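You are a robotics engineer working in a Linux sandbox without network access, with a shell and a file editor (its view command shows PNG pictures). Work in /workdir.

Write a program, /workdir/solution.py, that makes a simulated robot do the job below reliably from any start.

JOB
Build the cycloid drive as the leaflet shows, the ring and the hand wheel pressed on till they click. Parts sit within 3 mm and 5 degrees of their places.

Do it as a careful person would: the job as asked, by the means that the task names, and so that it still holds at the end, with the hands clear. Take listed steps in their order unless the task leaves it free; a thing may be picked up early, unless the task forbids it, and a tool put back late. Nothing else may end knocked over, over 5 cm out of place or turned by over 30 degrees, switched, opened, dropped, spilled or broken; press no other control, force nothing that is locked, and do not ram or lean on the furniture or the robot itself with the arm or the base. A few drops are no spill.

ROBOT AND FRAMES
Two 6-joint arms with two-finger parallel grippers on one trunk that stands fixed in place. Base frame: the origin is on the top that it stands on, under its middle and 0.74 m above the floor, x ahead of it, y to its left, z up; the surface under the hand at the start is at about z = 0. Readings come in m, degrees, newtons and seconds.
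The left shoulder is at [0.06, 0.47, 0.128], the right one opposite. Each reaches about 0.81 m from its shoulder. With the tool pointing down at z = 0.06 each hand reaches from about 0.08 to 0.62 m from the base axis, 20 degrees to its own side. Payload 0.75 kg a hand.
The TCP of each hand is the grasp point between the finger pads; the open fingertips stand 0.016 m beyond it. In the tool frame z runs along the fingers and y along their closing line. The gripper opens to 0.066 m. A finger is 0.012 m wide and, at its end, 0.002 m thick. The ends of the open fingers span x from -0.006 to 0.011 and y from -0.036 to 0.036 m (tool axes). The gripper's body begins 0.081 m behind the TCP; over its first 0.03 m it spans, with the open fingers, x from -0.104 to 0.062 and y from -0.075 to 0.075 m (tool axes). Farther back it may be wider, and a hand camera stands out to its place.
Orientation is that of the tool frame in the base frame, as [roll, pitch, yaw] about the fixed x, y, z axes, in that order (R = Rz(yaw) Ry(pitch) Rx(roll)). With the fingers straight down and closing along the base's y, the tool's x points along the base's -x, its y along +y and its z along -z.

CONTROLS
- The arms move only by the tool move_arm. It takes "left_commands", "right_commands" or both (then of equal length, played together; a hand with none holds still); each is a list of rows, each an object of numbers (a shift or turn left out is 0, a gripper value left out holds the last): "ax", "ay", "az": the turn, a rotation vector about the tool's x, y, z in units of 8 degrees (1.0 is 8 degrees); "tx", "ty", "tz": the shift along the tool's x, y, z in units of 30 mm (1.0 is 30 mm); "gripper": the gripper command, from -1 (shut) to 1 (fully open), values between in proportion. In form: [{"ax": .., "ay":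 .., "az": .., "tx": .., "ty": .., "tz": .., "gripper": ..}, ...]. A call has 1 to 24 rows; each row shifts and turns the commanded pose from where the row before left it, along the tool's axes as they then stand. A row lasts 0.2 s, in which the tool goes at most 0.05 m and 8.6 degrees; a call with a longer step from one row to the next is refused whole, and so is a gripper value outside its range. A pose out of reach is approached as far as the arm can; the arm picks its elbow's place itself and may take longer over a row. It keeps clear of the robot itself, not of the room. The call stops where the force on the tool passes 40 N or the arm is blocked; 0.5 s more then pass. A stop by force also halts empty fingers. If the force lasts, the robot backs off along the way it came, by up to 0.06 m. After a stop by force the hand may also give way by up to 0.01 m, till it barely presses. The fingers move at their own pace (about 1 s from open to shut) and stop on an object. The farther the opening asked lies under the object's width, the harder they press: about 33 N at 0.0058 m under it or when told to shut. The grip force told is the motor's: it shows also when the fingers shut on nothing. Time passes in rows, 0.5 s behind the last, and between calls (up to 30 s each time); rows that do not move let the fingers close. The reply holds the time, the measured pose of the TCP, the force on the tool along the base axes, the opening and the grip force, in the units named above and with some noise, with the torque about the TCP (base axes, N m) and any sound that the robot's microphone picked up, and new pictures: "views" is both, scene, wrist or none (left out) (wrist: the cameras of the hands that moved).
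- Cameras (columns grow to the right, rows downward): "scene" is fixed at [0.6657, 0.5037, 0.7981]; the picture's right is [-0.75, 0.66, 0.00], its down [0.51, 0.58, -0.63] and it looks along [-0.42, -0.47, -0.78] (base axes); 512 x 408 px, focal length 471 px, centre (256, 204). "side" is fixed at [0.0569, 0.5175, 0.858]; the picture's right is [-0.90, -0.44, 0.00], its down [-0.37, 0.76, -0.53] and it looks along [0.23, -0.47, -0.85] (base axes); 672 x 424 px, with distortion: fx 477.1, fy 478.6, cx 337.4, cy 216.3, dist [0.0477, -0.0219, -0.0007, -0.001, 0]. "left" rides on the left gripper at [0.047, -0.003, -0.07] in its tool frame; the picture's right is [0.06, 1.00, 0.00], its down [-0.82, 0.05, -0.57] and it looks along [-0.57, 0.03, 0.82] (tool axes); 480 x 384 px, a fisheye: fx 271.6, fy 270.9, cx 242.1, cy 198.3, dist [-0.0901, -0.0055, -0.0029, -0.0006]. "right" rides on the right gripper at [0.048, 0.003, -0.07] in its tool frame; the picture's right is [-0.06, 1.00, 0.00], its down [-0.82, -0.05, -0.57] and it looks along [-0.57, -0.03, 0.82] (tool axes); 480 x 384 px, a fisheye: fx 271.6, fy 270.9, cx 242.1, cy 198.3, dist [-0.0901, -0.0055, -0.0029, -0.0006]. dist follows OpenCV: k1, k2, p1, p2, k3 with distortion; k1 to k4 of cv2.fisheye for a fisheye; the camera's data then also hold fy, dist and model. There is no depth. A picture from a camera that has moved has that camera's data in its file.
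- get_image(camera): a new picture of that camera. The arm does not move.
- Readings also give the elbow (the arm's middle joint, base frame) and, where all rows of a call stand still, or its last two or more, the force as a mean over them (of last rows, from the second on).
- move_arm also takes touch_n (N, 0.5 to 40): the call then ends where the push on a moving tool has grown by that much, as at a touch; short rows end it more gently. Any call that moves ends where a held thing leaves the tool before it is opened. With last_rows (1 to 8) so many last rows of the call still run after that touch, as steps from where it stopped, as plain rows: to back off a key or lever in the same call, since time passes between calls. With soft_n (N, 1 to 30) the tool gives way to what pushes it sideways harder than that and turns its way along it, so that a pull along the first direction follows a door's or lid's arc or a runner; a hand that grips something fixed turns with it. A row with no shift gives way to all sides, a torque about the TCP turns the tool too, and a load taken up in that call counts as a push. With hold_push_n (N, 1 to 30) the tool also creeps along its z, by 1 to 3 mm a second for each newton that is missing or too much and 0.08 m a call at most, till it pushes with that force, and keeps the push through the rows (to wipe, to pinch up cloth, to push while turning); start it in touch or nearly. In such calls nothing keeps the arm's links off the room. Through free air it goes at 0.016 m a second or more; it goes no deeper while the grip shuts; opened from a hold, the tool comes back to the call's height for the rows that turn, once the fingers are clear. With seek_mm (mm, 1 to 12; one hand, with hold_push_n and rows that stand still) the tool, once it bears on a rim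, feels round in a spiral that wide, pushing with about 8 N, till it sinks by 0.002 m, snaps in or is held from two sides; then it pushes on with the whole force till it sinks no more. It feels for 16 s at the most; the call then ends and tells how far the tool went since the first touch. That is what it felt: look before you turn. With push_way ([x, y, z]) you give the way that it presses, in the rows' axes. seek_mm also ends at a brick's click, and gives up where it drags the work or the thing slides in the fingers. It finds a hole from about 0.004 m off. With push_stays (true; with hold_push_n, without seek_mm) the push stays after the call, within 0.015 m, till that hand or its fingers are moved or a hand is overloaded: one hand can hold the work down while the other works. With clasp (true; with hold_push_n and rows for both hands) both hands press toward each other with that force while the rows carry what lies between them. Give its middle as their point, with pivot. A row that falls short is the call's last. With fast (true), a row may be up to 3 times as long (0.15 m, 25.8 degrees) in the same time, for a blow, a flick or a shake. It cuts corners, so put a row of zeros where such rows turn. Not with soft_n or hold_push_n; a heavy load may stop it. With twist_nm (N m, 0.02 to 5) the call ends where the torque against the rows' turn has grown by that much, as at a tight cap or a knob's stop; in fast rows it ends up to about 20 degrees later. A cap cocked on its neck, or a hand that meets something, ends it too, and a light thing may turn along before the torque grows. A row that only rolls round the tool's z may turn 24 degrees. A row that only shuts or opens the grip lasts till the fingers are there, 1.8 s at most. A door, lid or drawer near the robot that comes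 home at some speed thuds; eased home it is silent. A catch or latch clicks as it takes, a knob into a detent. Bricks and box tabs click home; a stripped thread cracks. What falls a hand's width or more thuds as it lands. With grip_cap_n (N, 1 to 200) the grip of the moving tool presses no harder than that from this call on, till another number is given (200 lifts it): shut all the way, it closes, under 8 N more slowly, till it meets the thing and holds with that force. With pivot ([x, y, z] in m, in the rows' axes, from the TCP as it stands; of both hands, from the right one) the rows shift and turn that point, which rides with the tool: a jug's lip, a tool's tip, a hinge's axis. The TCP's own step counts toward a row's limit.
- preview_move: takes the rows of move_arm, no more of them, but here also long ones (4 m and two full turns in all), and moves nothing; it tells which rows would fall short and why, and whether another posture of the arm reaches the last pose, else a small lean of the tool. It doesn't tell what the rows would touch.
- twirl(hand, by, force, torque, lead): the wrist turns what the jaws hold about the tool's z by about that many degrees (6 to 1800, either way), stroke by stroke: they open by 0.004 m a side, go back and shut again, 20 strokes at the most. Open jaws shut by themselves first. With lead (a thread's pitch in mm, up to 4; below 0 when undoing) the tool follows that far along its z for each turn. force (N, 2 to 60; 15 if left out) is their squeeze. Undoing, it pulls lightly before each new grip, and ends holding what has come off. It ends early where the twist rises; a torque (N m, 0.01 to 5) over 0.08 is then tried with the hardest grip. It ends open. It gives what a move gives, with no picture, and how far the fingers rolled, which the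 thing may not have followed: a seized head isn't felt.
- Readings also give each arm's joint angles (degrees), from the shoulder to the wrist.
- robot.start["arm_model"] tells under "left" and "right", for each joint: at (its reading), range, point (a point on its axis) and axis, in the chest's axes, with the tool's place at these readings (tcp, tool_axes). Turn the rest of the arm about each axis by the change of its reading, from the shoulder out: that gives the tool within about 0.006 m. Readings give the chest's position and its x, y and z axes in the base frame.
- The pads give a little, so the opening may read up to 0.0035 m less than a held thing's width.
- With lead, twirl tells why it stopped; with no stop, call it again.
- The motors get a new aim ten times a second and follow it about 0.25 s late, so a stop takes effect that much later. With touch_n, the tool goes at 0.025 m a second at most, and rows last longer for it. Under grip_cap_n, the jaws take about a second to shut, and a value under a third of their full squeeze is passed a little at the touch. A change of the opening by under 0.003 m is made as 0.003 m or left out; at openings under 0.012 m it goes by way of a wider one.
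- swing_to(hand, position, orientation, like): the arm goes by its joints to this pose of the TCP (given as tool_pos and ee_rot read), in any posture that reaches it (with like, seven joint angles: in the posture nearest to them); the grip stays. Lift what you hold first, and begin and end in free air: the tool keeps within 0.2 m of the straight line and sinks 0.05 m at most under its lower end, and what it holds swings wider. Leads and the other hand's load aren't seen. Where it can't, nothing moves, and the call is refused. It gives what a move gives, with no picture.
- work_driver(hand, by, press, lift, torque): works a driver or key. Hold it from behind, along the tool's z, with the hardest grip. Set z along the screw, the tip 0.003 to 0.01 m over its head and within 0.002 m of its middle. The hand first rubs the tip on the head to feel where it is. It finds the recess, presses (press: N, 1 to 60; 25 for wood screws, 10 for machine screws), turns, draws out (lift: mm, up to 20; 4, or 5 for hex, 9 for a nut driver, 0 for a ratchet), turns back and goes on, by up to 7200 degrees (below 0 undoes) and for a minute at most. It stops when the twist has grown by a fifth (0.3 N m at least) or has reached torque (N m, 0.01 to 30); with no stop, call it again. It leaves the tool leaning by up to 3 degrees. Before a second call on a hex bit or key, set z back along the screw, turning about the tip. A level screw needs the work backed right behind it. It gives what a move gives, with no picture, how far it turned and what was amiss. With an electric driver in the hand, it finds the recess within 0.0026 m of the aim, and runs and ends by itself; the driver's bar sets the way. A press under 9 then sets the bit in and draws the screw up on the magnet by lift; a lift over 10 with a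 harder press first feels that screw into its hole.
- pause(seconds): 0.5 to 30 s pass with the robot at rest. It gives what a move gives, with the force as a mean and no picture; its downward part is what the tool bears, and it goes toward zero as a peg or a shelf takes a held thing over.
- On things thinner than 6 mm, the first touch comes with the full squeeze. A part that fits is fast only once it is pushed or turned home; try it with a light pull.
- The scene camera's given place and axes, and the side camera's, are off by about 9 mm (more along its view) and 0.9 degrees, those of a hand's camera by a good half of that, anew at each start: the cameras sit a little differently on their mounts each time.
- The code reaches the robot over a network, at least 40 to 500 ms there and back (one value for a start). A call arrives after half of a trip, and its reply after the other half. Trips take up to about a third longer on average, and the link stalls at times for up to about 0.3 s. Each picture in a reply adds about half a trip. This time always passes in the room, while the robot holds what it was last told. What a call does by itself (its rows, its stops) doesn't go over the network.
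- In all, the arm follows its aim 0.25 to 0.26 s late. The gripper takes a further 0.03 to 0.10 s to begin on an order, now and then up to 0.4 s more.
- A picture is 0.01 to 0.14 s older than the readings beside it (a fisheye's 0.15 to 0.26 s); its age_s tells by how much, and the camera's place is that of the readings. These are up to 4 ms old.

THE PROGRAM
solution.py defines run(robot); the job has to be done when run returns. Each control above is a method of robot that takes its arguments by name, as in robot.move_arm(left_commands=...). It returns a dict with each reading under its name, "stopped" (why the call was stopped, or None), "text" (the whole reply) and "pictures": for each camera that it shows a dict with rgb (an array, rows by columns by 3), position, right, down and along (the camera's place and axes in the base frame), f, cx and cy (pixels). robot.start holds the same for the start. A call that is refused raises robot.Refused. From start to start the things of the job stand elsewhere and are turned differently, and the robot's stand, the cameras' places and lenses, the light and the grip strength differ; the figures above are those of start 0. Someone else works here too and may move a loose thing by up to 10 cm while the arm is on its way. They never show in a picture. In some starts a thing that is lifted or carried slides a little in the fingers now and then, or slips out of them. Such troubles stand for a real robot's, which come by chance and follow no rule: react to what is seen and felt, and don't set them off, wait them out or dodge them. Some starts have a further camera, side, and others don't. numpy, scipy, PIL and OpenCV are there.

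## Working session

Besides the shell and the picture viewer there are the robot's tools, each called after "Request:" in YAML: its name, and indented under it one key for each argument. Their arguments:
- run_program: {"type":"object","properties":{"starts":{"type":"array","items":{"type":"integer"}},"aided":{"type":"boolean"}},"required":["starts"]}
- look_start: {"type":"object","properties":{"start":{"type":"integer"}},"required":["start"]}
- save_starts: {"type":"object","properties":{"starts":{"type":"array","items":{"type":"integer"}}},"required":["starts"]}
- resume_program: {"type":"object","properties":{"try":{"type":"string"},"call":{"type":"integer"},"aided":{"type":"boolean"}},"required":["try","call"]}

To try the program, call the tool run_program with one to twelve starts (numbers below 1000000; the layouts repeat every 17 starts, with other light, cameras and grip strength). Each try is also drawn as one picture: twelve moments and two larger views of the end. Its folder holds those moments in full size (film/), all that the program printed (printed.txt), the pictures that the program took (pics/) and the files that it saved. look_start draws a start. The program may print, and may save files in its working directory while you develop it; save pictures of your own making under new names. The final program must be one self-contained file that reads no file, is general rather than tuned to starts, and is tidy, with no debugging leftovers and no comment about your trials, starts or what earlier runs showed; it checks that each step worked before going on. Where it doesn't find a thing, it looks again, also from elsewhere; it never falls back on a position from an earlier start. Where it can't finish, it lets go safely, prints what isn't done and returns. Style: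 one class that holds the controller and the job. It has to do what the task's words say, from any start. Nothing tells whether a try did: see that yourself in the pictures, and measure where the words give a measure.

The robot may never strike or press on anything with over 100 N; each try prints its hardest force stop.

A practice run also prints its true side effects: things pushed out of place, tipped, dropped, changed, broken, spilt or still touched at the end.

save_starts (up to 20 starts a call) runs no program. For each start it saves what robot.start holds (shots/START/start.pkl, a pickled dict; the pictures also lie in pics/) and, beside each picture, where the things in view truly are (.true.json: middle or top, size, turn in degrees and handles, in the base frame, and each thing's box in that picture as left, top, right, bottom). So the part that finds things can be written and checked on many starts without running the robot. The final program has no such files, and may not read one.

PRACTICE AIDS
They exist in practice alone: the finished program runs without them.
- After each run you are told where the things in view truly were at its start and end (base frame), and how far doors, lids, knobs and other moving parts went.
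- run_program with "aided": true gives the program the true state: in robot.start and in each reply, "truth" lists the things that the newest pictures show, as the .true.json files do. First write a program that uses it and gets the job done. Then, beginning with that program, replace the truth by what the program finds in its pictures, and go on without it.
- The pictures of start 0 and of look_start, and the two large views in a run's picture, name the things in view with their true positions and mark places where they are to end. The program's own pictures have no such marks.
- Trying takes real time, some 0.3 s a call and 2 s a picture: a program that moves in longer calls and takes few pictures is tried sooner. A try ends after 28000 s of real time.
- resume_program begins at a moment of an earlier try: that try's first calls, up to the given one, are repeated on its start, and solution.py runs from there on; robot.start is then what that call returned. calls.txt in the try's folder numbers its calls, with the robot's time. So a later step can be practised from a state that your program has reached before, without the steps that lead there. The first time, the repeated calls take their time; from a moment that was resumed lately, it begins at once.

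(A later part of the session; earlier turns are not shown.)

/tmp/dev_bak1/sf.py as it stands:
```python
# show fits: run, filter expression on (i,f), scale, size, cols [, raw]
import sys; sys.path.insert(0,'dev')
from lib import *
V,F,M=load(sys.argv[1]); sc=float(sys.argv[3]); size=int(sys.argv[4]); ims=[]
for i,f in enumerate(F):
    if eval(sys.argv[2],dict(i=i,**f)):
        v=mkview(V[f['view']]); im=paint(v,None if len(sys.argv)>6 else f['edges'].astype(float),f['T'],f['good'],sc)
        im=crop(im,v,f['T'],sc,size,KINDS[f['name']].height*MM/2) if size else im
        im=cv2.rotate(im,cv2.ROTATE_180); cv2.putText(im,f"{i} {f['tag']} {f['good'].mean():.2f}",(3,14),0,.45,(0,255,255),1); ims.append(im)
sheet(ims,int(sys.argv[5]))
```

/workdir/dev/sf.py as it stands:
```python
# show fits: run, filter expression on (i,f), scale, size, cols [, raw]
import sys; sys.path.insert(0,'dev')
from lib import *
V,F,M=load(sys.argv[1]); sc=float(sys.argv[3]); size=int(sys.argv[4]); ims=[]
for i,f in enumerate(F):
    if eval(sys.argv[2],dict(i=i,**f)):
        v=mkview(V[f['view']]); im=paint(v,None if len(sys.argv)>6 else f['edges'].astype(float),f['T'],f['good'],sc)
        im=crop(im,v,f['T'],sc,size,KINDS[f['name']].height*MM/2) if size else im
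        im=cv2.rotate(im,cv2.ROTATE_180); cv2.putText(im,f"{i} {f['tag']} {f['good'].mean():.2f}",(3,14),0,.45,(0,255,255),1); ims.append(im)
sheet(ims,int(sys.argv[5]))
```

Request:
run_program:
  starts: [102,103,104,105,106,107,108,109,110,111,112,113]
  aided: true

```text
start 102: the program ran to its end; ended at 878 s after 492 calls; force stops 0; side effects: cy flange is still touched; picture: runs/018_start102/film.png
truly, at the start (base frame, m): drive base middle [0.311, -0.031, 0.018], turned -90.0 degrees; roller middle [0.201, 0.416, 0.009], turned -153.0 degrees; roller middle [0.407, -0.006, 0.009], turned -19.0 degrees; roller middle [0.372, 0.067, 0.009], turned 159.0 degrees; roller middle [0.167, 0.177, 0.009], turned 124.0 degrees; roller middle [0.516, 0.262, 0.009], turned 80.0 degrees; roller middle [0.3, 0.369, 0.009], turned 10.0 degrees; roller middle [0.266, 0.173, 0.009], turned 79.0 degrees; eccentric cam middle [0.195, -0.019, 0.021], turned -109.0 degrees; cam bearing middle [0.435, -0.204, 0.005], turned 92.0 degrees; lobed disc middle [0.307, -0.164, 0.014], turned -91.0 degrees; output flange middle [0.289, -0.262, 0.014], turned -60.0 degrees; pin ring middle [0.391, 0.237, 0.012], turned -89.0 degrees; hand wheel middle [0.169, -0.104, 0.009], turned -59.0 degrees; disc rest middle [0.307, -0.164, 0.005], turned -91.0 degrees; leaflet middle [0.589, 0.005, 0.133], turned -90.0 degrees
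truly, at the end (base frame, m): drive base middle [0.311, -0.031, 0.018], turned -91.0 degrees; roller middle [0.355, -0.022, 0.019], turned 36.0 degrees; roller middle [0.347, -0.059, 0.019], turned -10.0 degrees; roller middle [0.276, -0.059, 0.019], turned 157.0 degrees; roller middle [0.267, -0.021, 0.019], turned 121.0 degrees; roller middle [0.311, -0.076, 0.019], turned 38.0 degrees; roller middle [0.331, 0.01, 0.019], turned -91.0 degrees; roller middle [0.292, 0.01, 0.019], turned 68.0 degrees; eccentric cam middle [0.311, -0.034, 0.031], turned -91.0 degrees; cam bearing middle [0.311, -0.035, 0.015], turned 119.0 degrees; lobed disc middle [0.31, -0.038, 0.028], turned -93.0 degrees; output flange middle [0.305, -0.029, 0.056], turned -90.0 degrees; pin ring middle [0.391, 0.237, 0.012], turned -89.0 degrees; hand wheel middle [0.169, -0.104, 0.009], turned -59.0 degrees; disc rest middle [0.308, -0.163, 0.005], turned -91.0 degrees; leaflet middle [0.589, 0.005, 0.133], turned -90.0 degrees
         ~~~~~~~~~~^^^^^^^^^^^^^^^^^^^^^^^^^^^^^^^^^^^^^^^^^^^^^^^^^^^^^
  File "solution.py", line 1598, in lower
    s.say('  lower %s push %.0f:'%(arm.held.kind.name if arm.held else 'hand',push*1e3),about_z(arm.q[0]).T@(carry(s.tool(arm),point)-carry(T,point))*1e3,'F',s.robot.last[arm.name+'_force'],s.true('cam') if arm.held and arm.held.kind in (FLANGE,WHEEL) else ''); return h
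                                                                                                                                                              ~~~~~~~~~~~~^^^^^^^^^^^^^^^^^^^
KeyError: 'right_force'

calls 492 t 877.7 real 1010 cpu 67

start 103: the program ran to its end; ended at 726 s after 375 calls; force stops 0; side effects: none; picture: runs/018_start103/film.png
truly, at the start (base frame, m): drive base middle [0.278, -0.018, 0.018], turned 51.0 degrees; roller middle [0.109, -0.188, 0.009], turned 3.0 degrees; roller middle [0.347, 0.108, 0.009], turned -60.0 degrees; roller middle [0.081, -0.118, 0.009], turned -47.0 degrees; roller middle [0.257, 0.309, 0.009], turned -53.0 degrees; roller middle [0.122, 0.142, 0.009], turned -126.0 degrees; roller middle [0.04, 0.304, 0.009], turned 176.0 degrees; roller middle [-0.025, 0.327, 0.009], turned -63.0 degrees; eccentric cam middle [0.355, -0.241, 0.021], turned 163.0 degrees; cam bearing middle [0.115, 0.064, 0.005], turned -158.0 degrees; lobed disc middle [0.224, -0.196, 0.014], turned -108.0 degrees; output flange middle [-0.051, -0.3, 0.014], turned 45.0 degrees; pin ring middle [0.233, 0.194, 0.012], turned -86.0 degrees; hand wheel middle [0.147, -0.014, 0.009], turned 117.0 degrees; leaflet middle [0.488, -0.081, 0.133], turned -90.0 degrees; disc rest middle [0.224, -0.196, 0.005], turned -108.0 degrees
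truly, at the end (base frame, m): drive base middle [0.278, -0.018, 0.018], turned 51.0 degrees; roller middle [0.268, -0.062, 0.019], turned -16.0 degrees; roller middle [0.307, 0.016, 0.019], turned -69.0 degrees; roller middle [0.269, 0.026, 0.019], turned -65.0 degrees; roller middle [0.238, 0.001, 0.019], turned -82.0 degrees; roller middle [0.237, -0.038, 0.019], turned -116.0 degrees; roller middle [0.306, -0.054, 0.019], turned 78.0 degrees; roller middle [0.323, -0.019, 0.019], turned -81.0 degrees; eccentric cam middle [0.355, -0.241, 0.021], turned 163.0 degrees; cam bearing middle [0.115, 0.064, 0.005], turned -158.0 degrees; lobed disc middle [0.224, -0.196, 0.014], turned -108.0 degrees; output flange middle [-0.051, -0.3, 0.014], turned 45.0 degrees; pin ring middle [0.233, 0.194, 0.012], turned -86.0 degrees; hand wheel middle [0.147, -0.014, 0.009], turned 117.0 degrees; disc rest middle [0.224, -0.196, 0.005], turned -108.0 degrees; leaflet middle [0.488, -0.081, 0.133], turned -90.0 degrees
Traceback (most recent call last):
  File "solution.py", line 1622, in run
    experiment(d)
    ~~~~~~~~~~^^^
  File "solution.py", line 1638, in experiment
    d.build(); d.report()
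    ~~~~~~~^^
  File "solution.py", line 1521, in build
    raise Trouble(f'the {kind.name} could not be put in')
<run_path>.Trouble: the cam could not be put in

calls 375 t 725.9 real 826 cpu 69

start 104: the program ran to its end; ended at 919 s after 510 calls; force stops 0; side effects: cy flange is still touched; picture: runs/018_start104/film.png
truly, at the start (base frame, m): drive base middle [0.378, -0.01, 0.018], turned -36.0 degrees; roller middle [0.181, -0.08, 0.009], turned -13.0 degrees; roller middle [0.235, -0.103, 0.009], turned -65.0 degrees; roller middle [0.219, 0.2, 0.009], turned 37.0 degrees; roller middle [0.468, 0.3, 0.009], turned 107.0 degrees; roller middle [0.168, -0.119, 0.009], turned -37.0 degrees; roller middle [0.103, 0.001, 0.009], turned 142.0 degrees; roller middle [0.175, 0.131, 0.009], turned 127.0 degrees; eccentric cam middle [0.225, -0.021, 0.021], turned -43.0 degrees; cam bearing middle [0.341, -0.289, 0.005], turned 69.0 degrees; lobed disc middle [0.359, -0.167, 0.014], turned -59.0 degrees; output flange middle [0.244, -0.305, 0.014], turned -85.0 degrees; pin ring middle [0.338, 0.172, 0.012], turned -71.0 degrees; hand wheel middle [0.428, -0.384, 0.009], turned -154.0 degrees; disc rest middle [0.359, -0.167, 0.005], turned -59.0 degrees; ring rest middle [0.338, 0.172, 0.005], turned -71.0 degrees
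truly, at the end (base frame, m): drive base middle [0.378, -0.01, 0.018], turned -36.0 degrees; roller middle [0.38, -0.055, 0.019], turned -19.0 degrees; roller middle [0.345, -0.039, 0.019], turned -71.0 degrees; roller middle [0.357, 0.03, 0.019], turned 40.0 degrees; roller middle [0.396, 0.032, 0.019], turned -167.0 degrees; roller middle [0.415, -0.037, 0.019], turned -64.0 degrees; roller middle [0.422, 0.002, 0.019], turned 18.0 degrees; roller middle [0.334, -0.002, 0.019], turned -171.0 degrees; eccentric cam middle [0.381, -0.012, 0.031], turned -39.0 degrees; cam bearing middle [0.381, -0.012, 0.015], turned 93.0 degrees; lobed disc middle [0.381, -0.011, 0.015], turned 83.0 degrees; output flange middle [0.385, -0.011, 0.052], turned 83.0 degrees; pin ring middle [0.338, 0.172, 0.012], turned -71.0 degrees; hand wheel middle [0.428, -0.384, 0.009], turned -154.0 degrees; disc rest middle [0.358, -0.168, 0.005], turned -59.0 degrees; leaflet middle [0.584, -0.047, 0.133], turned -92.0 degrees
         ~~~~~~~~~~^^^^^^^^^^^^^^^^^^^^^^^^^^^^^^^^^^^^^^^^^^^^^^^^^^^^^
  File "solution.py", line 1598, in lower
    s.say('  lower %s push %.0f:'%(arm.held.kind.name if arm.held else 'hand',push*1e3),about_z(arm.q[0]).T@(carry(s.tool(arm),point)-carry(T,point))*1e3,'F',s.robot.last[arm.name+'_force'],s.true('cam') if arm.held and arm.held.kind in (FLANGE,WHEEL) else ''); return h
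                                                                                                                                                              ~~~~~~~~~~~~^^^^^^^^^^^^^^^^^^^
KeyError: 'right_force'

calls 510 t 918.7 real 1040 cpu 66

start 105: the program ran to its end; ended at 756 s after 417 calls; force stops 0; side effects: none; picture: runs/018_start105/film.png
truly, at the start (base frame, m): drive base middle [0.362, 0.028, 0.018], turned 151.0 degrees; roller middle [0.274, 0.213, 0.009], turned 157.0 degrees; roller middle [0.26, 0.274, 0.009], turned 173.0 degrees; roller middle [0.252, -0.025, 0.009], turned -173.0 degrees; roller middle [0.0, 0.077, 0.009], turned -74.0 degrees; roller middle [0.315, -0.087, 0.009], turned -9.0 degrees; roller middle [0.219, -0.114, 0.009], turned 52.0 degrees; roller middle [0.255, 0.363, 0.009], turned 121.0 degrees; eccentric cam middle [0.166, -0.315, 0.021], turned 84.0 degrees; cam bearing middle [0.155, 0.089, 0.005], turned -89.0 degrees; lobed disc middle [0.325, -0.174, 0.014], turned -93.0 degrees; output flange middle [0.345, -0.28, 0.014], turned 76.0 degrees; pin ring middle [0.399, 0.242, 0.012], turned -95.0 degrees; hand wheel middle [0.13, -0.084, 0.009], turned -48.0 degrees; ring rest middle [0.399, 0.242, 0.005], turned -95.0 degrees; disc rest middle [0.325, -0.174, 0.005], turned -93.0 degrees
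truly, at the end (base frame, m): drive base middle [0.362, 0.028, 0.018], turned 151.0 degrees; roller middle [0.355, 0.072, 0.019], turned 157.0 degrees; roller middle [0.321, 0.011, 0.019], turned 153.0 degrees; roller middle [0.393, 0.061, 0.019], turned -163.0 degrees; roller middle [0.408, 0.025, 0.019], turned 44.0 degrees; roller middle [0.389, -0.009, 0.019], turned -8.0 degrees; roller middle [0.35, -0.015, 0.019], turned 33.0 degrees; roller middle [0.323, 0.049, 0.019], turned 91.0 degrees; eccentric cam middle [0.166, -0.315, 0.021], turned 84.0 degrees; cam bearing middle [0.155, 0.089, 0.005], turned -89.0 degrees; lobed disc middle [0.325, -0.174, 0.014], turned -93.0 degrees; output flange middle [0.345, -0.28, 0.014], turned 76.0 degrees; pin ring middle [0.399, 0.242, 0.012], turned -95.0 degrees; hand wheel middle [0.13, -0.084, 0.009], turned -48.0 degrees; disc rest middle [0.325, -0.174, 0.005], turned -93.0 degrees; ring rest middle [0.399, 0.242, 0.005], turned -95.0 degrees
Trying again, as the left arm was stopped: stopped in row 9 (left hand): the held thing left the tool; the commanded pose is now the measured one.
Traceback (most recent call last):
  File "solution.py", line 1622, in run
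    experiment(d)
    ~~~~~~~~~~^^^
  File "solution.py", line 1638, in experiment
    d.build(); d.report()
    ~~~~~~~^^
  File "solution.py", line 1521, in build
    raise Trouble(f'the {kind.name} could not be put in')
<run_path>.Trouble: the cam could not be put in

calls 417 t 755.5 real 922 cpu 108

start 106: the program ran to its end; ended at 999 s after 541 calls; force stops 0; side effects: cy flange is still touched; picture: runs/018_start106/film.png
truly, at the start (base frame, m): drive base middle [0.305, -0.044, 0.018], turned -92.0 degrees; roller middle [0.147, 0.016, 0.009], turned 165.0 degrees; roller middle [0.4, 0.064, 0.009], turned -36.0 degrees; roller middle [0.184, 0.208, 0.009], turned 169.0 degrees; roller middle [0.435, 0.261, 0.009], turned -14.0 degrees; roller middle [0.154, -0.097, 0.009], turned 79.0 degrees; roller middle [0.118, 0.232, 0.009], turned -105.0 degrees; roller middle [0.002, 0.207, 0.009], turned 141.0 degrees; eccentric cam middle [0.19, -0.047, 0.021], turned -172.0 degrees; cam bearing middle [0.266, -0.383, 0.005], turned 34.0 degrees; lobed disc middle [0.341, -0.18, 0.014], turned -111.0 degrees; output flange middle [0.12, -0.205, 0.014], turned -114.0 degrees; pin ring middle [0.273, 0.147, 0.012], turned -90.0 degrees; hand wheel middle [0.298, -0.29, 0.009], turned -55.0 degrees; disc rest middle [0.341, -0.18, 0.005], turned -111.0 degrees; ring rest middle [0.273, 0.147, 0.005], turned -90.0 degrees
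truly, at the end (base frame, m): drive base middle [0.305, -0.044, 0.018], turned -92.0 degrees; roller middle [0.261, -0.032, 0.019], turned 73.0 degrees; roller middle [0.303, -0.089, 0.019], turned -66.0 degrees; roller middle [0.326, -0.003, 0.019], turned 178.0 degrees; roller middle [0.269, -0.071, 0.019], turned -36.0 degrees; roller middle [0.339, -0.073, 0.019], turned 97.0 degrees; roller middle [0.349, -0.035, 0.019], turned -17.0 degrees; roller middle [0.287, -0.002, 0.019], turned 179.0 degrees; eccentric cam middle [0.305, -0.047, 0.031], turned -91.0 degrees; cam bearing middle [0.305, -0.047, 0.015], turned 70.0 degrees; lobed disc middle [0.305, -0.047, 0.015], turned -92.0 degrees; output flange middle [0.298, -0.044, 0.049], turned -92.0 degrees; pin ring middle [0.273, 0.147, 0.012], turned -90.0 degrees; hand wheel middle [0.298, -0.29, 0.009], turned -55.0 degrees; disc rest middle [0.341, -0.18, 0.005], turned -111.0 degrees; ring rest middle [0.273, 0.147, 0.005], turned -90.0 degrees
         ~~~~~~~~~~^^^^^^^^^^^^^^^^^^^^^^^^^^^^^^^^^^^^^^^^^^^^^^^^^^^^^
  File "solution.py", line 1598, in lower
    s.say('  lower %s push %.0f:'%(arm.held.kind.name if arm.held else 'hand',push*1e3),about_z(arm.q[0]).T@(carry(s.tool(arm),point)-carry(T,point))*1e3,'F',s.robot.last[arm.name+'_force'],s.true('cam') if arm.held and arm.held.kind in (FLANGE,WHEEL) else ''); return h
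                                                                                                                                                              ~~~~~~~~~~~~^^^^^^^^^^^^^^^^^^^
KeyError: 'right_force'

calls 541 t 998.4 real 1090 cpu 70

start 107: the program ran to its end; ended at 1058 s after 588 calls; force stops 0; side effects: cy flange is still touched; picture: runs/018_start107/film.png
truly, at the start (base frame, m): drive base middle [0.223, 0.058, 0.018], turned 86.0 degrees; roller middle [0.329, 0.066, 0.009], turned 170.0 degrees; roller middle [0.16, 0.206, 0.009], turned -66.0 degrees; roller middle [0.058, 0.06, 0.009], turned -34.0 degrees; roller middle [0.205, 0.231, 0.009], turned -78.0 degrees; roller middle [0.1, 0.025, 0.009], turned -68.0 degrees; roller middle [0.367, 0.098, 0.009], turned 84.0 degrees; roller middle [0.215, -0.043, 0.009], turned 95.0 degrees; eccentric cam middle [0.022, -0.104, 0.021], turned 168.0 degrees; cam bearing middle [0.359, -0.206, 0.005], turned 79.0 degrees; lobed disc middle [0.31, -0.092, 0.014], turned -122.0 degrees; output flange middle [0.142, -0.084, 0.014], turned 127.0 degrees; pin ring middle [0.316, 0.203, 0.012], turned -94.0 degrees; hand wheel middle [0.217, -0.178, 0.009], turned -102.0 degrees; ring rest middle [0.316, 0.203, 0.005], turned -94.0 degrees; disc rest middle [0.31, -0.092, 0.005], turned -122.0 degrees
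truly, at the end (base frame, m): drive base middle [0.223, 0.058, 0.018], turned 86.0 degrees; roller middle [0.226, 0.103, 0.019], turned 158.0 degrees; roller middle [0.189, 0.088, 0.019], turned -74.0 degrees; roller middle [0.24, 0.016, 0.019], turned -18.0 degrees; roller middle [0.201, 0.019, 0.019], turned -106.0 degrees; roller middle [0.266, 0.045, 0.019], turned -52.0 degrees; roller middle [0.26, 0.084, 0.019], turned 80.0 degrees; roller middle [0.178, 0.051, 0.019], turned 97.0 degrees; eccentric cam middle [0.224, 0.062, 0.031], turned 80.0 degrees; cam bearing middle [0.223, 0.062, 0.015], turned 104.0 degrees; lobed disc middle [0.223, 0.061, 0.015], turned -32.0 degrees; output flange middle [0.23, 0.058, 0.052], turned 87.0 degrees; pin ring middle [0.316, 0.203, 0.012], turned -94.0 degrees; hand wheel middle [0.217, -0.178, 0.009], turned -102.0 degrees; ring rest middle [0.316, 0.203, 0.005], turned -94.0 degrees; disc rest middle [0.31, -0.092, 0.005], turned -122.0 degrees
Trying again, as the left arm was stopped: stopped in row 6 (left hand): the held thing left the tool; the commanded pose is now the measured one.
          ~~~~~~~~~~^^^^^^^^^^^^^^^^^^^^^^^^^^^^^^^^^^^^^^^^^^^^^^^^^^^^^
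  File "solution.py", line 1598, in lower
    s.say('  lower %s push %.0f:'%(arm.held.kind.name if arm.held else 'hand',push*1e3),about_z(arm.q[0]).T@(carry(s.tool(arm),point)-carry(T,point))*1e3,'F',s.robot.last[arm.name+'_force'],s.true('cam') if arm.held and arm.held.kind in (FLANGE,WHEEL) else ''); return h
                                                                                                                                                              ~~~~~~~~~~~~^^^^^^^^^^^^^^^^^^^
KeyError: 'left_force'

calls 588 t 1058.2 real 1142 cpu 109

start 108: the program ran to its end; ended at 1463 s after 768 calls; force stops 0; side effects: cy disc is still touched; picture: runs/018_start108/film.png
truly, at the start (base frame, m): drive base middle [0.242, 0.017, 0.018], turned -170.0 degrees; roller middle [0.35, 0.308, 0.009], turned 133.0 degrees; roller middle [0.396, 0.268, 0.009], turned 162.0 degrees; roller middle [0.063, 0.1, 0.009], turned 73.0 degrees; roller middle [0.4, -0.051, 0.009], turned -110.0 degrees; roller middle [0.124, -0.067, 0.009], turned 73.0 degrees; roller middle [0.433, -0.119, 0.009], turned 22.0 degrees; roller middle [0.244, 0.135, 0.009], turned 73.0 degrees; eccentric cam middle [0.153, -0.365, 0.021], turned -102.0 degrees; cam bearing middle [0.351, -0.062, 0.005], turned -59.0 degrees; lobed disc middle [0.21, -0.223, 0.014], turned -79.0 degrees; output flange middle [0.344, -0.373, 0.014], turned 48.0 degrees; pin ring middle [0.398, 0.138, 0.012], turned -93.0 degrees; hand wheel middle [0.229, -0.132, 0.009], turned -134.0 degrees; ring rest middle [0.398, 0.138, 0.005], turned -93.0 degrees; leaflet middle [0.574, -0.063, 0.133], turned -91.0 degrees
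truly, at the end (base frame, m): drive base middle [0.242, 0.017, 0.018], turned -170.0 degrees; roller middle [0.22, -0.022, 0.019], turned 93.0 degrees; roller middle [0.286, 0.005, 0.019], turned 131.0 degrees; roller middle [0.197, 0.01, 0.019], turned 88.0 degrees; roller middle [0.279, 0.044, 0.019], turned -92.0 degrees; roller middle [0.259, -0.025, 0.019], turned 92.0 degrees; roller middle [0.245, 0.063, 0.019], turned 47.0 degrees; roller middle [0.209, 0.048, 0.019], turned 62.0 degrees; eccentric cam middle [0.238, 0.017, 0.031], turned -168.0 degrees; cam bearing middle [0.239, 0.017, 0.015], turned -33.0 degrees; lobed disc middle [0.349, -0.386, 0.156], turned -70.0 degrees; output flange middle [0.344, -0.373, 0.014], turned 48.0 degrees; pin ring middle [0.398, 0.138, 0.012], turned -93.0 degrees; hand wheel middle [0.229, -0.132, 0.009], turned -134.0 degrees; disc rest middle [0.211, -0.222, 0.005], turned -79.0 degrees; sample spool middle [0.14, 0.705, 0.026], turned 0.0 degrees
Traceback (most recent call last):
  File "solution.py", line 1622, in run
    experiment(d)
    ~~~~~~~~~~^^^
  File "solution.py", line 1638, in experiment
    d.build(); d.report()
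    ~~~~~~~^^
  File "solution.py", line 1521, in build
    raise Trouble(f'the {kind.name} could not be put in')
<run_path>.Trouble: the flange could not be put in

calls 768 t 1463.2 real 1703 cpu 228

start 109: the program ran to its end; ended at 1083 s after 527 calls; force stops 0; side effects: cy flange is still touched; picture: runs/018_start109/film.png
truly, at the start (base frame, m): drive base middle [0.291, 0.091, 0.018], turned -77.0 degrees; roller middle [0.324, 0.378, 0.009], turned -138.0 degrees; roller middle [0.271, 0.211, 0.009], turned 27.0 degrees; roller middle [0.411, 0.034, 0.009], turned -37.0 degrees; roller middle [0.114, 0.024, 0.009], turned -24.0 degrees; roller middle [0.405, 0.142, 0.009], turned 4.0 degrees; roller middle [0.135, 0.108, 0.009], turned 100.0 degrees; roller middle [0.231, 0.211, 0.009], turned -5.0 degrees; eccentric cam middle [0.209, -0.281, 0.021], turned 95.0 degrees; cam bearing middle [0.341, -0.29, 0.005], turned -145.0 degrees; lobed disc middle [0.198, -0.075, 0.014], turned -101.0 degrees; output flange middle [0.164, -0.177, 0.014], turned 80.0 degrees; pin ring middle [0.416, 0.251, 0.012], turned -89.0 degrees; hand wheel middle [0.363, -0.186, 0.009], turned 126.0 degrees; disc rest middle [0.198, -0.075, 0.005], turned -101.0 degrees; leaflet middle [0.591, -0.005, 0.133], turned -89.0 degrees
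truly, at the end (base frame, m): drive base middle [0.291, 0.09, 0.018], turned -77.0 degrees; roller middle [0.332, 0.071, 0.019], turned -175.0 degrees; roller middle [0.3, 0.135, 0.019], turned 25.0 degrees; roller middle [0.245, 0.09, 0.019], turned -51.0 degrees; roller middle [0.301, 0.046, 0.019], turned 0.0 degrees; roller middle [0.331, 0.111, 0.019], turned -2.0 degrees; roller middle [0.262, 0.126, 0.019], turned 124.0 degrees; roller middle [0.263, 0.055, 0.019], turned -16.0 degrees; eccentric cam middle [0.292, 0.087, 0.031], turned -76.0 degrees; cam bearing middle [0.291, 0.087, 0.015], turned 18.0 degrees; lobed disc middle [0.291, 0.087, 0.015], turned -77.0 degrees; output flange middle [0.284, 0.089, 0.053], turned -77.0 degrees; pin ring middle [0.416, 0.251, 0.012], turned -89.0 degrees; hand wheel middle [0.363, -0.186, 0.009], turned 126.0 degrees; disc rest middle [0.199, -0.076, 0.005], turned -101.0 degrees; ring rest middle [0.416, 0.251, 0.005], turned -89.0 degrees
         ~~~~~~~~~~^^^^^^^^^^^^^^^^^^^^^^^^^^^^^^^^^^^^^^^^^^^^^^^^^^^^^
  File "solution.py", line 1598, in lower
    s.say('  lower %s push %.0f:'%(arm.held.kind.name if arm.held else 'hand',push*1e3),about_z(arm.q[0]).T@(carry(s.tool(arm),point)-carry(T,point))*1e3,'F',s.robot.last[arm.name+'_force'],s.true('cam') if arm.held and arm.held.kind in (FLANGE,WHEEL) else ''); return h
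                                                                                                                                                              ~~~~~~~~~~~~^^^^^^^^^^^^^^^^^^^
KeyError: 'right_force'

calls 527 t 1082.6 real 1128 cpu 69

start 110: the program ran to its end; ended at 1073 s after 542 calls; force stops 0; side effects: cy flange is still touched; picture: runs/018_start110/film.png
truly, at the start (base frame, m): drive base middle [0.201, 0.106, 0.018], turned 176.0 degrees; roller middle [0.156, 0.003, 0.009], turned -52.0 degrees; roller middle [0.307, 0.162, 0.009], turned -140.0 degrees; roller middle [0.344, 0.039, 0.009], turned 45.0 degrees; roller middle [0.144, 0.286, 0.009], turned 105.0 degrees; roller middle [0.261, -0.009, 0.009], turned -177.0 degrees; roller middle [0.061, 0.05, 0.009], turned -55.0 degrees; roller middle [0.188, 0.344, 0.009], turned 5.0 degrees; eccentric cam middle [0.183, -0.252, 0.021], turned -59.0 degrees; cam bearing middle [0.338, -0.028, 0.005], turned 113.0 degrees; lobed disc middle [0.256, -0.16, 0.014], turned -90.0 degrees; output flange middle [0.026, -0.109, 0.014], turned -126.0 degrees; pin ring middle [0.27, 0.251, 0.012], turned -80.0 degrees; hand wheel middle [0.172, -0.126, 0.009], turned 84.0 degrees; leaflet middle [0.49, -0.016, 0.133], turned -90.0 degrees; disc rest middle [0.256, -0.16, 0.005], turned -90.0 degrees
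truly, at the end (base frame, m): drive base middle [0.201, 0.106, 0.018], turned 176.0 degrees; roller middle [0.208, 0.061, 0.019], turned -47.0 degrees; roller middle [0.244, 0.122, 0.019], turned -154.0 degrees; roller middle [0.24, 0.083, 0.019], turned 56.0 degrees; roller middle [0.171, 0.073, 0.019], turned 101.0 degrees; roller middle [0.176, 0.144, 0.019], turned 176.0 degrees; roller middle [0.215, 0.149, 0.019], turned -21.0 degrees; roller middle [0.156, 0.11, 0.019], turned -35.0 degrees; eccentric cam middle [0.198, 0.106, 0.031], turned 174.0 degrees; cam bearing middle [0.198, 0.107, 0.015], turned 99.0 degrees; lobed disc middle [0.198, 0.106, 0.015], turned 56.0 degrees; output flange middle [0.202, 0.111, 0.051], turned 176.0 degrees; pin ring middle [0.27, 0.251, 0.012], turned -80.0 degrees; hand wheel middle [0.172, -0.126, 0.009], turned 84.0 degrees; ring rest middle [0.27, 0.251, 0.005], turned -80.0 degrees; disc rest middle [0.256, -0.161, 0.005], turned -91.0 degrees
         ~~~~~~~~~~^^^^^^^^^^^^^^^^^^^^^^^^^^^^^^^^^^^^^^^^^^^^^^^^^^^^^
  File "solution.py", line 1598, in lower
    s.say('  lower %s push %.0f:'%(arm.held.kind.name if arm.held else 'hand',push*1e3),about_z(arm.q[0]).T@(carry(s.tool(arm),point)-carry(T,point))*1e3,'F',s.robot.last[arm.name+'_force'],s.true('cam') if arm.held and arm.held.kind in (FLANGE,WHEEL) else ''); return h
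                                                                                                                                                              ~~~~~~~~~~~~^^^^^^^^^^^^^^^^^^^
KeyError: 'right_force'

calls 542 t 1072.2 real 1200 cpu 69

start 111: the program ran to its end; ended at 1035 s after 581 calls; force stops 0; side effects: cy flange is still touched; picture: runs/018_start111/film.png
truly, at the start (base frame, m): drive base middle [0.198, -0.041, 0.018], turned -81.0 degrees; roller middle [0.234, 0.187, 0.009], turned 123.0 degrees; roller middle [0.305, 0.185, 0.009], turned -145.0 degrees; roller middle [0.336, -0.042, 0.009], turned -103.0 degrees; roller middle [0.397, 0.268, 0.009], turned -56.0 degrees; roller middle [0.363, 0.036, 0.009], turned -137.0 degrees; roller middle [0.408, -0.176, 0.009], turned 139.0 degrees; roller middle [0.403, -0.04, 0.009], turned 115.0 degrees; eccentric cam middle [0.203, -0.292, 0.021], turned 123.0 degrees; cam bearing middle [0.349, -0.156, 0.005], turned 41.0 degrees; lobed disc middle [0.312, -0.257, 0.014], turned -60.0 degrees; output flange middle [0.152, -0.189, 0.014], turned 159.0 degrees; pin ring middle [0.465, 0.163, 0.012], turned -104.0 degrees; hand wheel middle [0.25, -0.439, 0.009], turned 156.0 degrees; ring rest middle [0.465, 0.163, 0.005], turned -104.0 degrees; disc rest middle [0.312, -0.257, 0.005], turned -60.0 degrees
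truly, at the end (base frame, m): drive base middle [0.198, -0.041, 0.018], turned -81.0 degrees; roller middle [0.153, -0.038, 0.019], turned 101.0 degrees; roller middle [0.211, 0.003, 0.019], turned -166.0 degrees; roller middle [0.238, -0.063, 0.019], turned -93.0 degrees; roller middle [0.24, -0.024, 0.019], turned -99.0 degrees; roller middle [0.172, -0.004, 0.019], turned -162.0 degrees; roller middle [0.168, -0.074, 0.019], turned -172.0 degrees; roller middle [0.205, -0.086, 0.019], turned 132.0 degrees; eccentric cam middle [0.199, -0.044, 0.031], turned -81.0 degrees; cam bearing middle [0.199, -0.044, 0.015], turned 62.0 degrees; lobed disc middle [0.199, -0.044, 0.015], turned -21.0 degrees; output flange middle [0.201, -0.035, 0.051], turned 160.0 degrees; pin ring middle [0.465, 0.163, 0.012], turned -104.0 degrees; hand wheel middle [0.25, -0.439, 0.009], turned 156.0 degrees; disc rest middle [0.313, -0.257, 0.005], turned -60.0 degrees; sample spool middle [0.14, 0.705, 0.026], turned 0.0 degrees
Trying again, as the right arm was stopped: stopped in row 5 (right hand): the held thing left the tool; the commanded pose is now the measured one.
         ~~~~~~~~~~^^^^^^^^^^^^^^^^^^^^^^^^^^^^^^^^^^^^^^^^^^^^^^^^^^^^^
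  File "solution.py", line 1598, in lower
    s.say('  lower %s push %.0f:'%(arm.held.kind.name if arm.held else 'hand',push*1e3),about_z(arm.q[0]).T@(carry(s.tool(arm),point)-carry(T,point))*1e3,'F',s.robot.last[arm.name+'_force'],s.true('cam') if arm.held and arm.held.kind in (FLANGE,WHEEL) else ''); return h
                                                                                                                                                              ~~~~~~~~~~~~^^^^^^^^^^^^^^^^^^^
KeyError: 'right_force'

calls 581 t 1035.1 real 1123 cpu 102

start 112: the program ran to its end; ended at 1052 s after 512 calls; force stops 0; side effects: cy flange is still touched; picture: runs/018_start112/film.png
truly, at the start (base frame, m): drive base middle [0.347, 0.024, 0.018], turned 88.0 degrees; roller middle [0.054, 0.237, 0.009], turned -1.0 degrees; roller middle [0.279, -0.122, 0.009], turned -20.0 degrees; roller middle [0.248, 0.289, 0.009], turned 91.0 degrees; roller middle [0.244, 0.157, 0.009], turned 92.0 degrees; roller middle [0.106, 0.022, 0.009], turned 12.0 degrees; roller middle [0.2, 0.068, 0.009], turned -60.0 degrees; roller middle [0.151, 0.371, 0.009], turned 172.0 degrees; eccentric cam middle [0.103, -0.213, 0.021], turned 7.0 degrees; cam bearing middle [0.158, -0.023, 0.005], turned -47.0 degrees; lobed disc middle [0.204, -0.14, 0.014], turned -104.0 degrees; output flange middle [0.383, -0.167, 0.014], turned 124.0 degrees; pin ring middle [0.34, 0.175, 0.012], turned -92.0 degrees; hand wheel middle [0.195, -0.26, 0.009], turned 113.0 degrees; leaflet middle [0.54, -0.016, 0.133], turned -89.0 degrees; disc rest middle [0.204, -0.14, 0.005], turned -104.0 degrees
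truly, at the end (base frame, m): drive base middle [0.347, 0.024, 0.018], turned 88.0 degrees; roller middle [0.349, 0.07, 0.019], turned 48.0 degrees; roller middle [0.365, -0.017, 0.019], turned -123.0 degrees; roller middle [0.312, 0.054, 0.019], turned 76.0 degrees; roller middle [0.383, 0.051, 0.019], turned 82.0 degrees; roller middle [0.325, -0.016, 0.019], turned 99.0 degrees; roller middle [0.302, 0.016, 0.019], turned -56.0 degrees; roller middle [0.39, 0.012, 0.019], turned -28.0 degrees; eccentric cam middle [0.346, 0.028, 0.031], turned 95.0 degrees; cam bearing middle [0.347, 0.028, 0.015], turned 71.0 degrees; lobed disc middle [0.347, 0.028, 0.015], turned -30.0 degrees; output flange middle [0.344, 0.03, 0.052], turned -153.0 degrees; pin ring middle [0.34, 0.175, 0.012], turned -92.0 degrees; hand wheel middle [0.195, -0.26, 0.009], turned 113.0 degrees; ring rest middle [0.34, 0.175, 0.005], turned -92.0 degrees; leaflet middle [0.54, -0.016, 0.133], turned -89.0 degrees
         ~~~~~~~~~~^^^^^^^^^^^^^^^^^^^^^^^^^^^^^^^^^^^^^^^^^^^^^^^^^^^^^
  File "solution.py", line 1598, in lower
    s.say('  lower %s push %.0f:'%(arm.held.kind.name if arm.held else 'hand',push*1e3),about_z(arm.q[0]).T@(carry(s.tool(arm),point)-carry(T,point))*1e3,'F',s.robot.last[arm.name+'_force'],s.true('cam') if arm.held and arm.held.kind in (FLANGE,WHEEL) else ''); return h
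                                                                                                                                                              ~~~~~~~~~~~~^^^^^^^^^^^^^^^^^^^
KeyError: 'right_force'

calls 512 t 1051.4 real 1092 cpu 71

start 113: the program ran to its end; ended at 917 s after 506 calls; force stops 0; side effects: cy flange is still touched; picture: runs/018_start113/film.png
truly, at the start (base frame, m): drive base middle [0.329, -0.084, 0.018], turned -78.0 degrees; roller middle [0.155, 0.186, 0.009], turned -29.0 degrees; roller middle [0.268, 0.049, 0.009], turned -45.0 degrees; roller middle [0.356, 0.28, 0.009], turned 148.0 degrees; roller middle [0.165, -0.003, 0.009], turned 53.0 degrees; roller middle [0.277, 0.153, 0.009], turned -156.0 degrees; roller middle [0.123, 0.044, 0.009], turned -100.0 degrees; roller middle [0.285, 0.1, 0.009], turned 178.0 degrees; eccentric cam middle [0.166, 0.06, 0.021], turned -29.0 degrees; cam bearing middle [0.162, -0.146, 0.005], turned -17.0 degrees; lobed disc middle [0.259, -0.244, 0.014], turned -68.0 degrees; output flange middle [0.072, -0.197, 0.014], turned -124.0 degrees; pin ring middle [0.38, 0.146, 0.012], turned -113.0 degrees; hand wheel middle [0.12, -0.283, 0.009], turned 104.0 degrees; ring rest middle [0.38, 0.146, 0.005], turned -113.0 degrees; disc rest middle [0.259, -0.244, 0.005], turned -68.0 degrees
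truly, at the end (base frame, m): drive base middle [0.329, -0.084, 0.018], turned -78.0 degrees; roller middle [0.302, -0.048, 0.019], turned 52.0 degrees; roller middle [0.34, -0.04, 0.019], turned -56.0 degrees; roller middle [0.284, -0.084, 0.019], turned -161.0 degrees; roller middle [0.3, -0.119, 0.019], turned 36.0 degrees; roller middle [0.37, -0.065, 0.019], turned -167.0 degrees; roller middle [0.338, -0.129, 0.019], turned -133.0 degrees; roller middle [0.37, -0.104, 0.019], turned 160.0 degrees; eccentric cam middle [0.33, -0.088, 0.031], turned -76.0 degrees; cam bearing middle [0.33, -0.088, 0.015], turned -37.0 degrees; lobed disc middle [0.328, -0.091, 0.028], turned -78.0 degrees; output flange middle [0.331, -0.078, 0.053], turned 162.0 degrees; pin ring middle [0.38, 0.146, 0.012], turned -113.0 degrees; hand wheel middle [0.12, -0.283, 0.009], turned 104.0 degrees; disc rest middle [0.257, -0.246, 0.005], turned -67.0 degrees; leaflet middle [0.575, -0.103, 0.133], turned -93.0 degrees
         ~~~~~~~~~~^^^^^^^^^^^^^^^^^^^^^^^^^^^^^^^^^^^^^^^^^^^^^^^^^^^^^
  File "solution.py", line 1598, in lower
    s.say('  lower %s push %.0f:'%(arm.held.kind.name if arm.held else 'hand',push*1e3),about_z(arm.q[0]).T@(carry(s.tool(arm),point)-carry(T,point))*1e3,'F',s.robot.last[arm.name+'_force'],s.true('cam') if arm.held and arm.held.kind in (FLANGE,WHEEL) else ''); return h
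                                                                                                                                                              ~~~~~~~~~~~~^^^^^^^^^^^^^^^^^^^
KeyError: 'right_force'

calls 506 t 916.5 real 1026 cpu 72
```

```bash
cd /workdir; sed -i 's/s.t=r.get(.time_s.,s.t); s.last=r/s.t=r.get("time_s",s.t); s.last=r if "left_force" in r else s.last/' dev/hooks.py; grep -n "s.last=" dev/hooks.py; for s in 103 105; do echo == $s; grep -E "PICK|picked|TROUBLE|STOPPED|loose|fit.*cam" runs/018_start$s/log.txt | tail -28 | sed -E 's/  +/ /g' | cut -c1-200; done
```

```text
19:            s.n+=1; r=getattr(s.robot,name)(**kw); s.t=r.get("time_s",s.t); s.last=r if "left_force" in r else s.last
== 103
[339 671s] picked False 0.066
[339 671s] PICK cam right cost 1.0 [ 362.7 -240.6 -0.2] yaw 171.4 tilt 0.2 lean 7 to [280. -18. 11.]
[342 675s] fit#92 acc cam v83 0.67/94 d [-2.39 0.34 -0.25 0.07 -0.22 14.15] [ 362.9 -241.1 -0.2] yaw 165.7 tilt 0.2 TRUE [ 355. -241. 0.] yaw 163.0 tilt 0
[345 680s] fit#93 acc cam v84 0.53/89 d [ 0.06 -0.06 -0.09 0.02 -0.1 0.2 ] [ 362.9 -241. -0.1] yaw 166.2 tilt 0.1 TRUE [ 355. -241. 0.] yaw 163.0 tilt 0
[346 683s] picked False 0.0261
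[346 683s] PICK cam right cost 1.0 [ 362.9 -241.1 -0.2] yaw 165.7 tilt 0.2 lean 7 to [280. -18. 11.]
[349 686s] fit#94 acc cam v85 0.65/92 d [-1.77 0.84 -0.24 -0.02 -0.18 -2.41] [ 362.8 -240.9 -0.2] yaw 168.1 tilt 0.2 TRUE [ 355. -241. 0.] yaw 163.0 tilt 0
[352 691s] fit#95 acc cam v86 0.52/90 d [-0.04 -0.04 -0.16 0.01 -0.16 -0.41] [ 362.9 -240.9 -0.2] yaw 167.4 tilt 0.2 TRUE [ 355. -241. 0.] yaw 163.0 tilt 0
[353 694s] picked False 0.0261
[353 694s] PICK cam right cost 1.0 [ 362.8 -240.9 -0.2] yaw 168.1 tilt 0.2 lean 7 to [280. -18. 11.]
[356 697s] fit#96 acc cam v87 0.64/90 d [-1.2 -0.14 0.25 0.14 -0.19 16.08] [ 361.6 -242.8 0.3] yaw 129.8 tilt 0.2 TRUE [ 355. -241. 0.] yaw 163.0 tilt 0
[356 697s] picked False 0.066
[356 697s] PICK cam right cost 1.0 [ 361.6 -242.8 0.3] yaw 129.8 tilt 0.2 lean 7 to [280. -18. 11.]
[359 702s] fit#97 acc cam v88 0.68/92 d [-1.3 0.29 -0.12 -0.18 -0.18 2.13] [ 362.6 -240.5 -0.1] yaw 172.7 tilt 0.3 TRUE [ 355. -241. 0.] yaw 163.0 tilt 0
[359 702s] picked False 0.066
[359 702s] PICK cam right cost 1.0 [ 362.6 -240.5 -0.1] yaw 172.7 tilt 0.2 lean 7 to [280. -18. 11.]
[362 706s] fit#98 acc cam v89 0.65/92 d [-0.76 0.24 -0.19 0.1 -0.24 14.15] [ 362.6 -240.9 -0.2] yaw 165.7 tilt 0.3 TRUE [ 355. -241. 0.] yaw 163.0 tilt 0
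[365 711s] fit#99 acc cam v90 0.55/91 d [-0.18 0.06 -0.17 0.02 -0.16 -0.03] [ 362.8 -241. -0.2] yaw 166.1 tilt 0.2 TRUE [ 355. -241. 0.] yaw 163.0 tilt 0
[366 714s] picked False 0.0261
[366 714s] PICK cam right cost 1.0 [ 362.6 -240.9 -0.2] yaw 165.7 tilt 0.2 lean 7 to [280. -18. 11.]
[369 717s] fit#100 acc cam v91 0.65/91 d [-1.21 -0.15 0.16 0.15 -0.1 14.25] [ 361.4 -242.8 0.2] yaw 127.9 tilt 0.2 TRUE [ 355. -241. 0.] yaw 163.0 tilt 0
[369 717s] picked False 0.066
[369 717s] PICK cam right cost 0.9 [ 361.4 -242.8 0.2] yaw 127.9 tilt 0.2 lean 7 to [280. -18. 11.]
[372 722s] fit#101 acc cam v92 0.65/93 d [-0.09 1.07 -0.03 -0.11 -0.11 1.39] [ 362.9 -240.6 -0. ] yaw 171.9 tilt 0.2 TRUE [ 355. -241. 0.] yaw 163.0 tilt 0
[372 722s] picked False 0.066
[372 722s] PICK cam right cost 1.0 [ 362.9 -240.6 -0. ] yaw 171.9 tilt 0.2 lean 7 to [280. -18. 11.]
[375 726s] fit#102 acc cam v93 0.67/90 d [-1.56 0.14 0.36 0.21 -0.14 17.29] [ 361.6 -242.9 0.4] yaw 131.0 tilt 0.3 TRUE [ 355. -241. 0.] yaw 163.0 tilt 0
[375 726s] picked False 0.066
== 105
[390 708s] picked False 0.0659
[390 708s] PICK cam right cost 3.7 [ 157.2 -318.9 1.1] yaw 52.1 tilt 0.6 lean 14 to [360. 26. 10.]
[393 712s] fit#95 acc cam v99 0.71/91 d [ 0.77 -0.31 0.75 -0.13 -0.19 21.83] [ 161.3 -319. 0.7] yaw 116.6 tilt 0.2 TRUE [ 166. -315. 0.] yaw 84.0 tilt 0
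[393 712s] picked False 0.0659
[393 712s] PICK cam right cost 2.8 [ 161.3 -319. 0.7] yaw 116.6 tilt 0.2 lean 14 to [160. -20. 0.]
[396 718s] fit#96 acc cam v100 0.80/93 d [ -1.11 0.94 0.54 -0.43 0.31 -25.76] [ 159.5 -319.5 0.5] yaw 87.9 tilt 0.5 TRUE [ 166. -315. 0.] yaw 84.0 tilt 0
[396 718s] picked False 0.0659
[396 718s] PICK cam right cost 5.6 [ 159.4 -319.6 0.5] yaw 87.9 tilt 0.5 lean 21 to [360. 26. 10.]
[399 724s] fit#97 acc cam v101 0.87/97 d [ 1.32 2.19 0.74 0.08 -0.25 -35.9 ] [ 157.8 -318.8 0.7] yaw 58.8 tilt 0.3 TRUE [ 166. -315. 0.] yaw 84.0 tilt 0
[399 724s] picked False 0.0659
[399 724s] PICK cam right cost 3.9 [ 157.8 -318.8 0.7] yaw 58.8 tilt 0.2 lean 14 to [360. 26. 10.]
[402 729s] fit#98 acc cam v102 0.73/91 d [-1.4 -1.51 0.72 -0.08 -0.31 25.84] [ 161.6 -318.9 0.7] yaw 120.6 tilt 0.3 TRUE [ 166. -315. 0.] yaw 84.0 tilt 0
[402 729s] picked False 0.0659
[402 729s] PICK cam right cost 2.8 [ 161.5 -319. 0.7] yaw 120.6 tilt 0.3 lean 14 to [160. -20. 0.]
[405 735s] fit#99 acc cam v103 0.73/92 d [-1.13 -2.2 0.63 -0.27 -0.31 12.79] [ 159.5 -319.6 0.6] yaw 88.6 tilt 0.4 TRUE [ 166. -315. 0.] yaw 84.0 tilt 0
[405 735s] picked False 0.0659
[405 735s] PICK cam right cost 6.1 [ 159.5 -319.6 0.6] yaw 88.6 tilt 0.4 lean 21 to [360. 26. 10.]
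[408 741s] fit#100 acc cam v104 0.73/98 d [ 1.2 2.23 0.45 0.09 -0.11 -33.62] [ 157.8 -319. 0.5] yaw 61.1 tilt 0.1 TRUE [ 166. -315. 0.] yaw 84.0 tilt 0
[408 741s] picked False 0.0659
[408 741s] PICK cam right cost 4.1 [ 157.8 -319. 0.4] yaw 61.1 tilt 0.1 lean 14 to [360. 26. 10.]
[411 746s] fit#101 acc cam v105 0.70/93 d [ -0.35 -0.29 0.6 0.05 -0.4 -12.83] [ 156.8 -318.1 0.6] yaw 44.0 tilt 0.4 TRUE [ 166. -315. 0.] yaw 84.0 tilt 0
[411 746s] picked False 0.0659
[411 746s] PICK cam right cost 3.2 [ 156.8 -318.1 0.6] yaw 44.0 tilt 0.4 lean 14 to [360. 26. 10.]
[414 750s] fit#102 acc cam v106 0.73/91 d [-0.25 -2.1 0.71 -0.07 -0.36 22.71] [ 161.2 -319. 0.7] yaw 117.4 tilt 0.4 TRUE [ 166. -315. 0.] yaw 84.0 tilt 0
[414 750s] picked False 0.0659
[414 750s] PICK cam right cost 2.8 [ 161.2 -319.1 0.7] yaw 117.5 tilt 0.3 lean 14 to [160. -20. 0.]
[417 756s] fit#103 acc cam v107 0.75/93 d [ -1.12 1.21 0.6 -0.47 0.18 -24.73] [ 159.2 -319.7 0.6] yaw 88.9 tilt 0.5 TRUE [ 166. -315. 0.] yaw 84.0 tilt 0
[417 756s] picked False 0.0659
```

```bash
cd /workdir; cat dev/lib.py; python3 dev/sf.py 018_start103 "name=='cam' and i>=92 and i<=97" 3 330 3; cp dev/g.png dev/m0.png; python3 dev/sf.py 018_start105 "name=='cam' and i>=95 and i<=100" 3 330 3; cp dev/g.png dev/m1.png
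```

```text
import pickle,json,glob,sys,time
exec(open('/workdir/dev/p1_tools.py').read()+open('/workdir/dev/p2_parts.py').read())
np.set_printoptions(precision=3,suppress=True,linewidth=170)
NAMES={'drive base':'base','roller':'roller','eccentric cam':'cam','cam bearing':'bearing','lobed disc':'disc','output flange':'flange','pin ring':'ring','hand wheel':'wheel','leaflet':'leaflet'}
def truth_of(s):
    out={}
    for f in glob.glob(f'/workdir/shots/{s%17}/pics/*.true.json'):
        for t in json.load(open(f))['things']:
            if t['name'] in NAMES: out[(NAMES[t['name']],tuple(t['centre']))]=t
    return out
def paint(v,edges=None,T=None,good=None,sc=2,im=None):
    if im is None: im=cv2.resize((255*(v.rgb[...,::-1]/255)**0.75).astype(np.uint8),None,fx=sc,fy=sc,interpolation=cv2.INTER_CUBIC)
    if edges is not None:
        for k,p in enumerate((project(v,carry(T,edges[:,:3]))+0.5)*sc-0.5): cv2.circle(im,tuple(np.round(p*16).astype(int)),13,(0,0,255) if good is None or good[k] else (255,255,0),-1,cv2.LINE_AA,4)
    return im
def crop(im,v,T,sc,size,z=0.):
    c=(project(v,carry(T,np.array([0,0,z])))*sc).astype(int); p=cv2.copyMakeBorder(im,size,size,size,size,0); c=np.clip(c,0,np.array(im.shape[1::-1]))
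    return p[c[1]+size//2:c[1]+size//2+size,c[0]+size//2:c[0]+size//2+size].copy()
def sheet(ims,cols,path='/workdir/dev/g.png'):
    ims=list(ims)
    while len(ims)%cols: ims.append(np.zeros_like(ims[0]))
    cv2.imwrite(path,np.vstack([np.hstack(ims[i:i+cols]) for i in range(0,len(ims),cols)]))
def load(run):
    V,F,M=pickle.load(open(glob.glob(f'/workdir/runs/{run}')[0]+'/dev.pkl','rb')); return V,F,M
def mkview(d):
    v=Record(**d); v.rgb=cv2.imdecode(d['rgb'],1).astype(np.float32); v.fisheye=True; v.colours=None; return v
```

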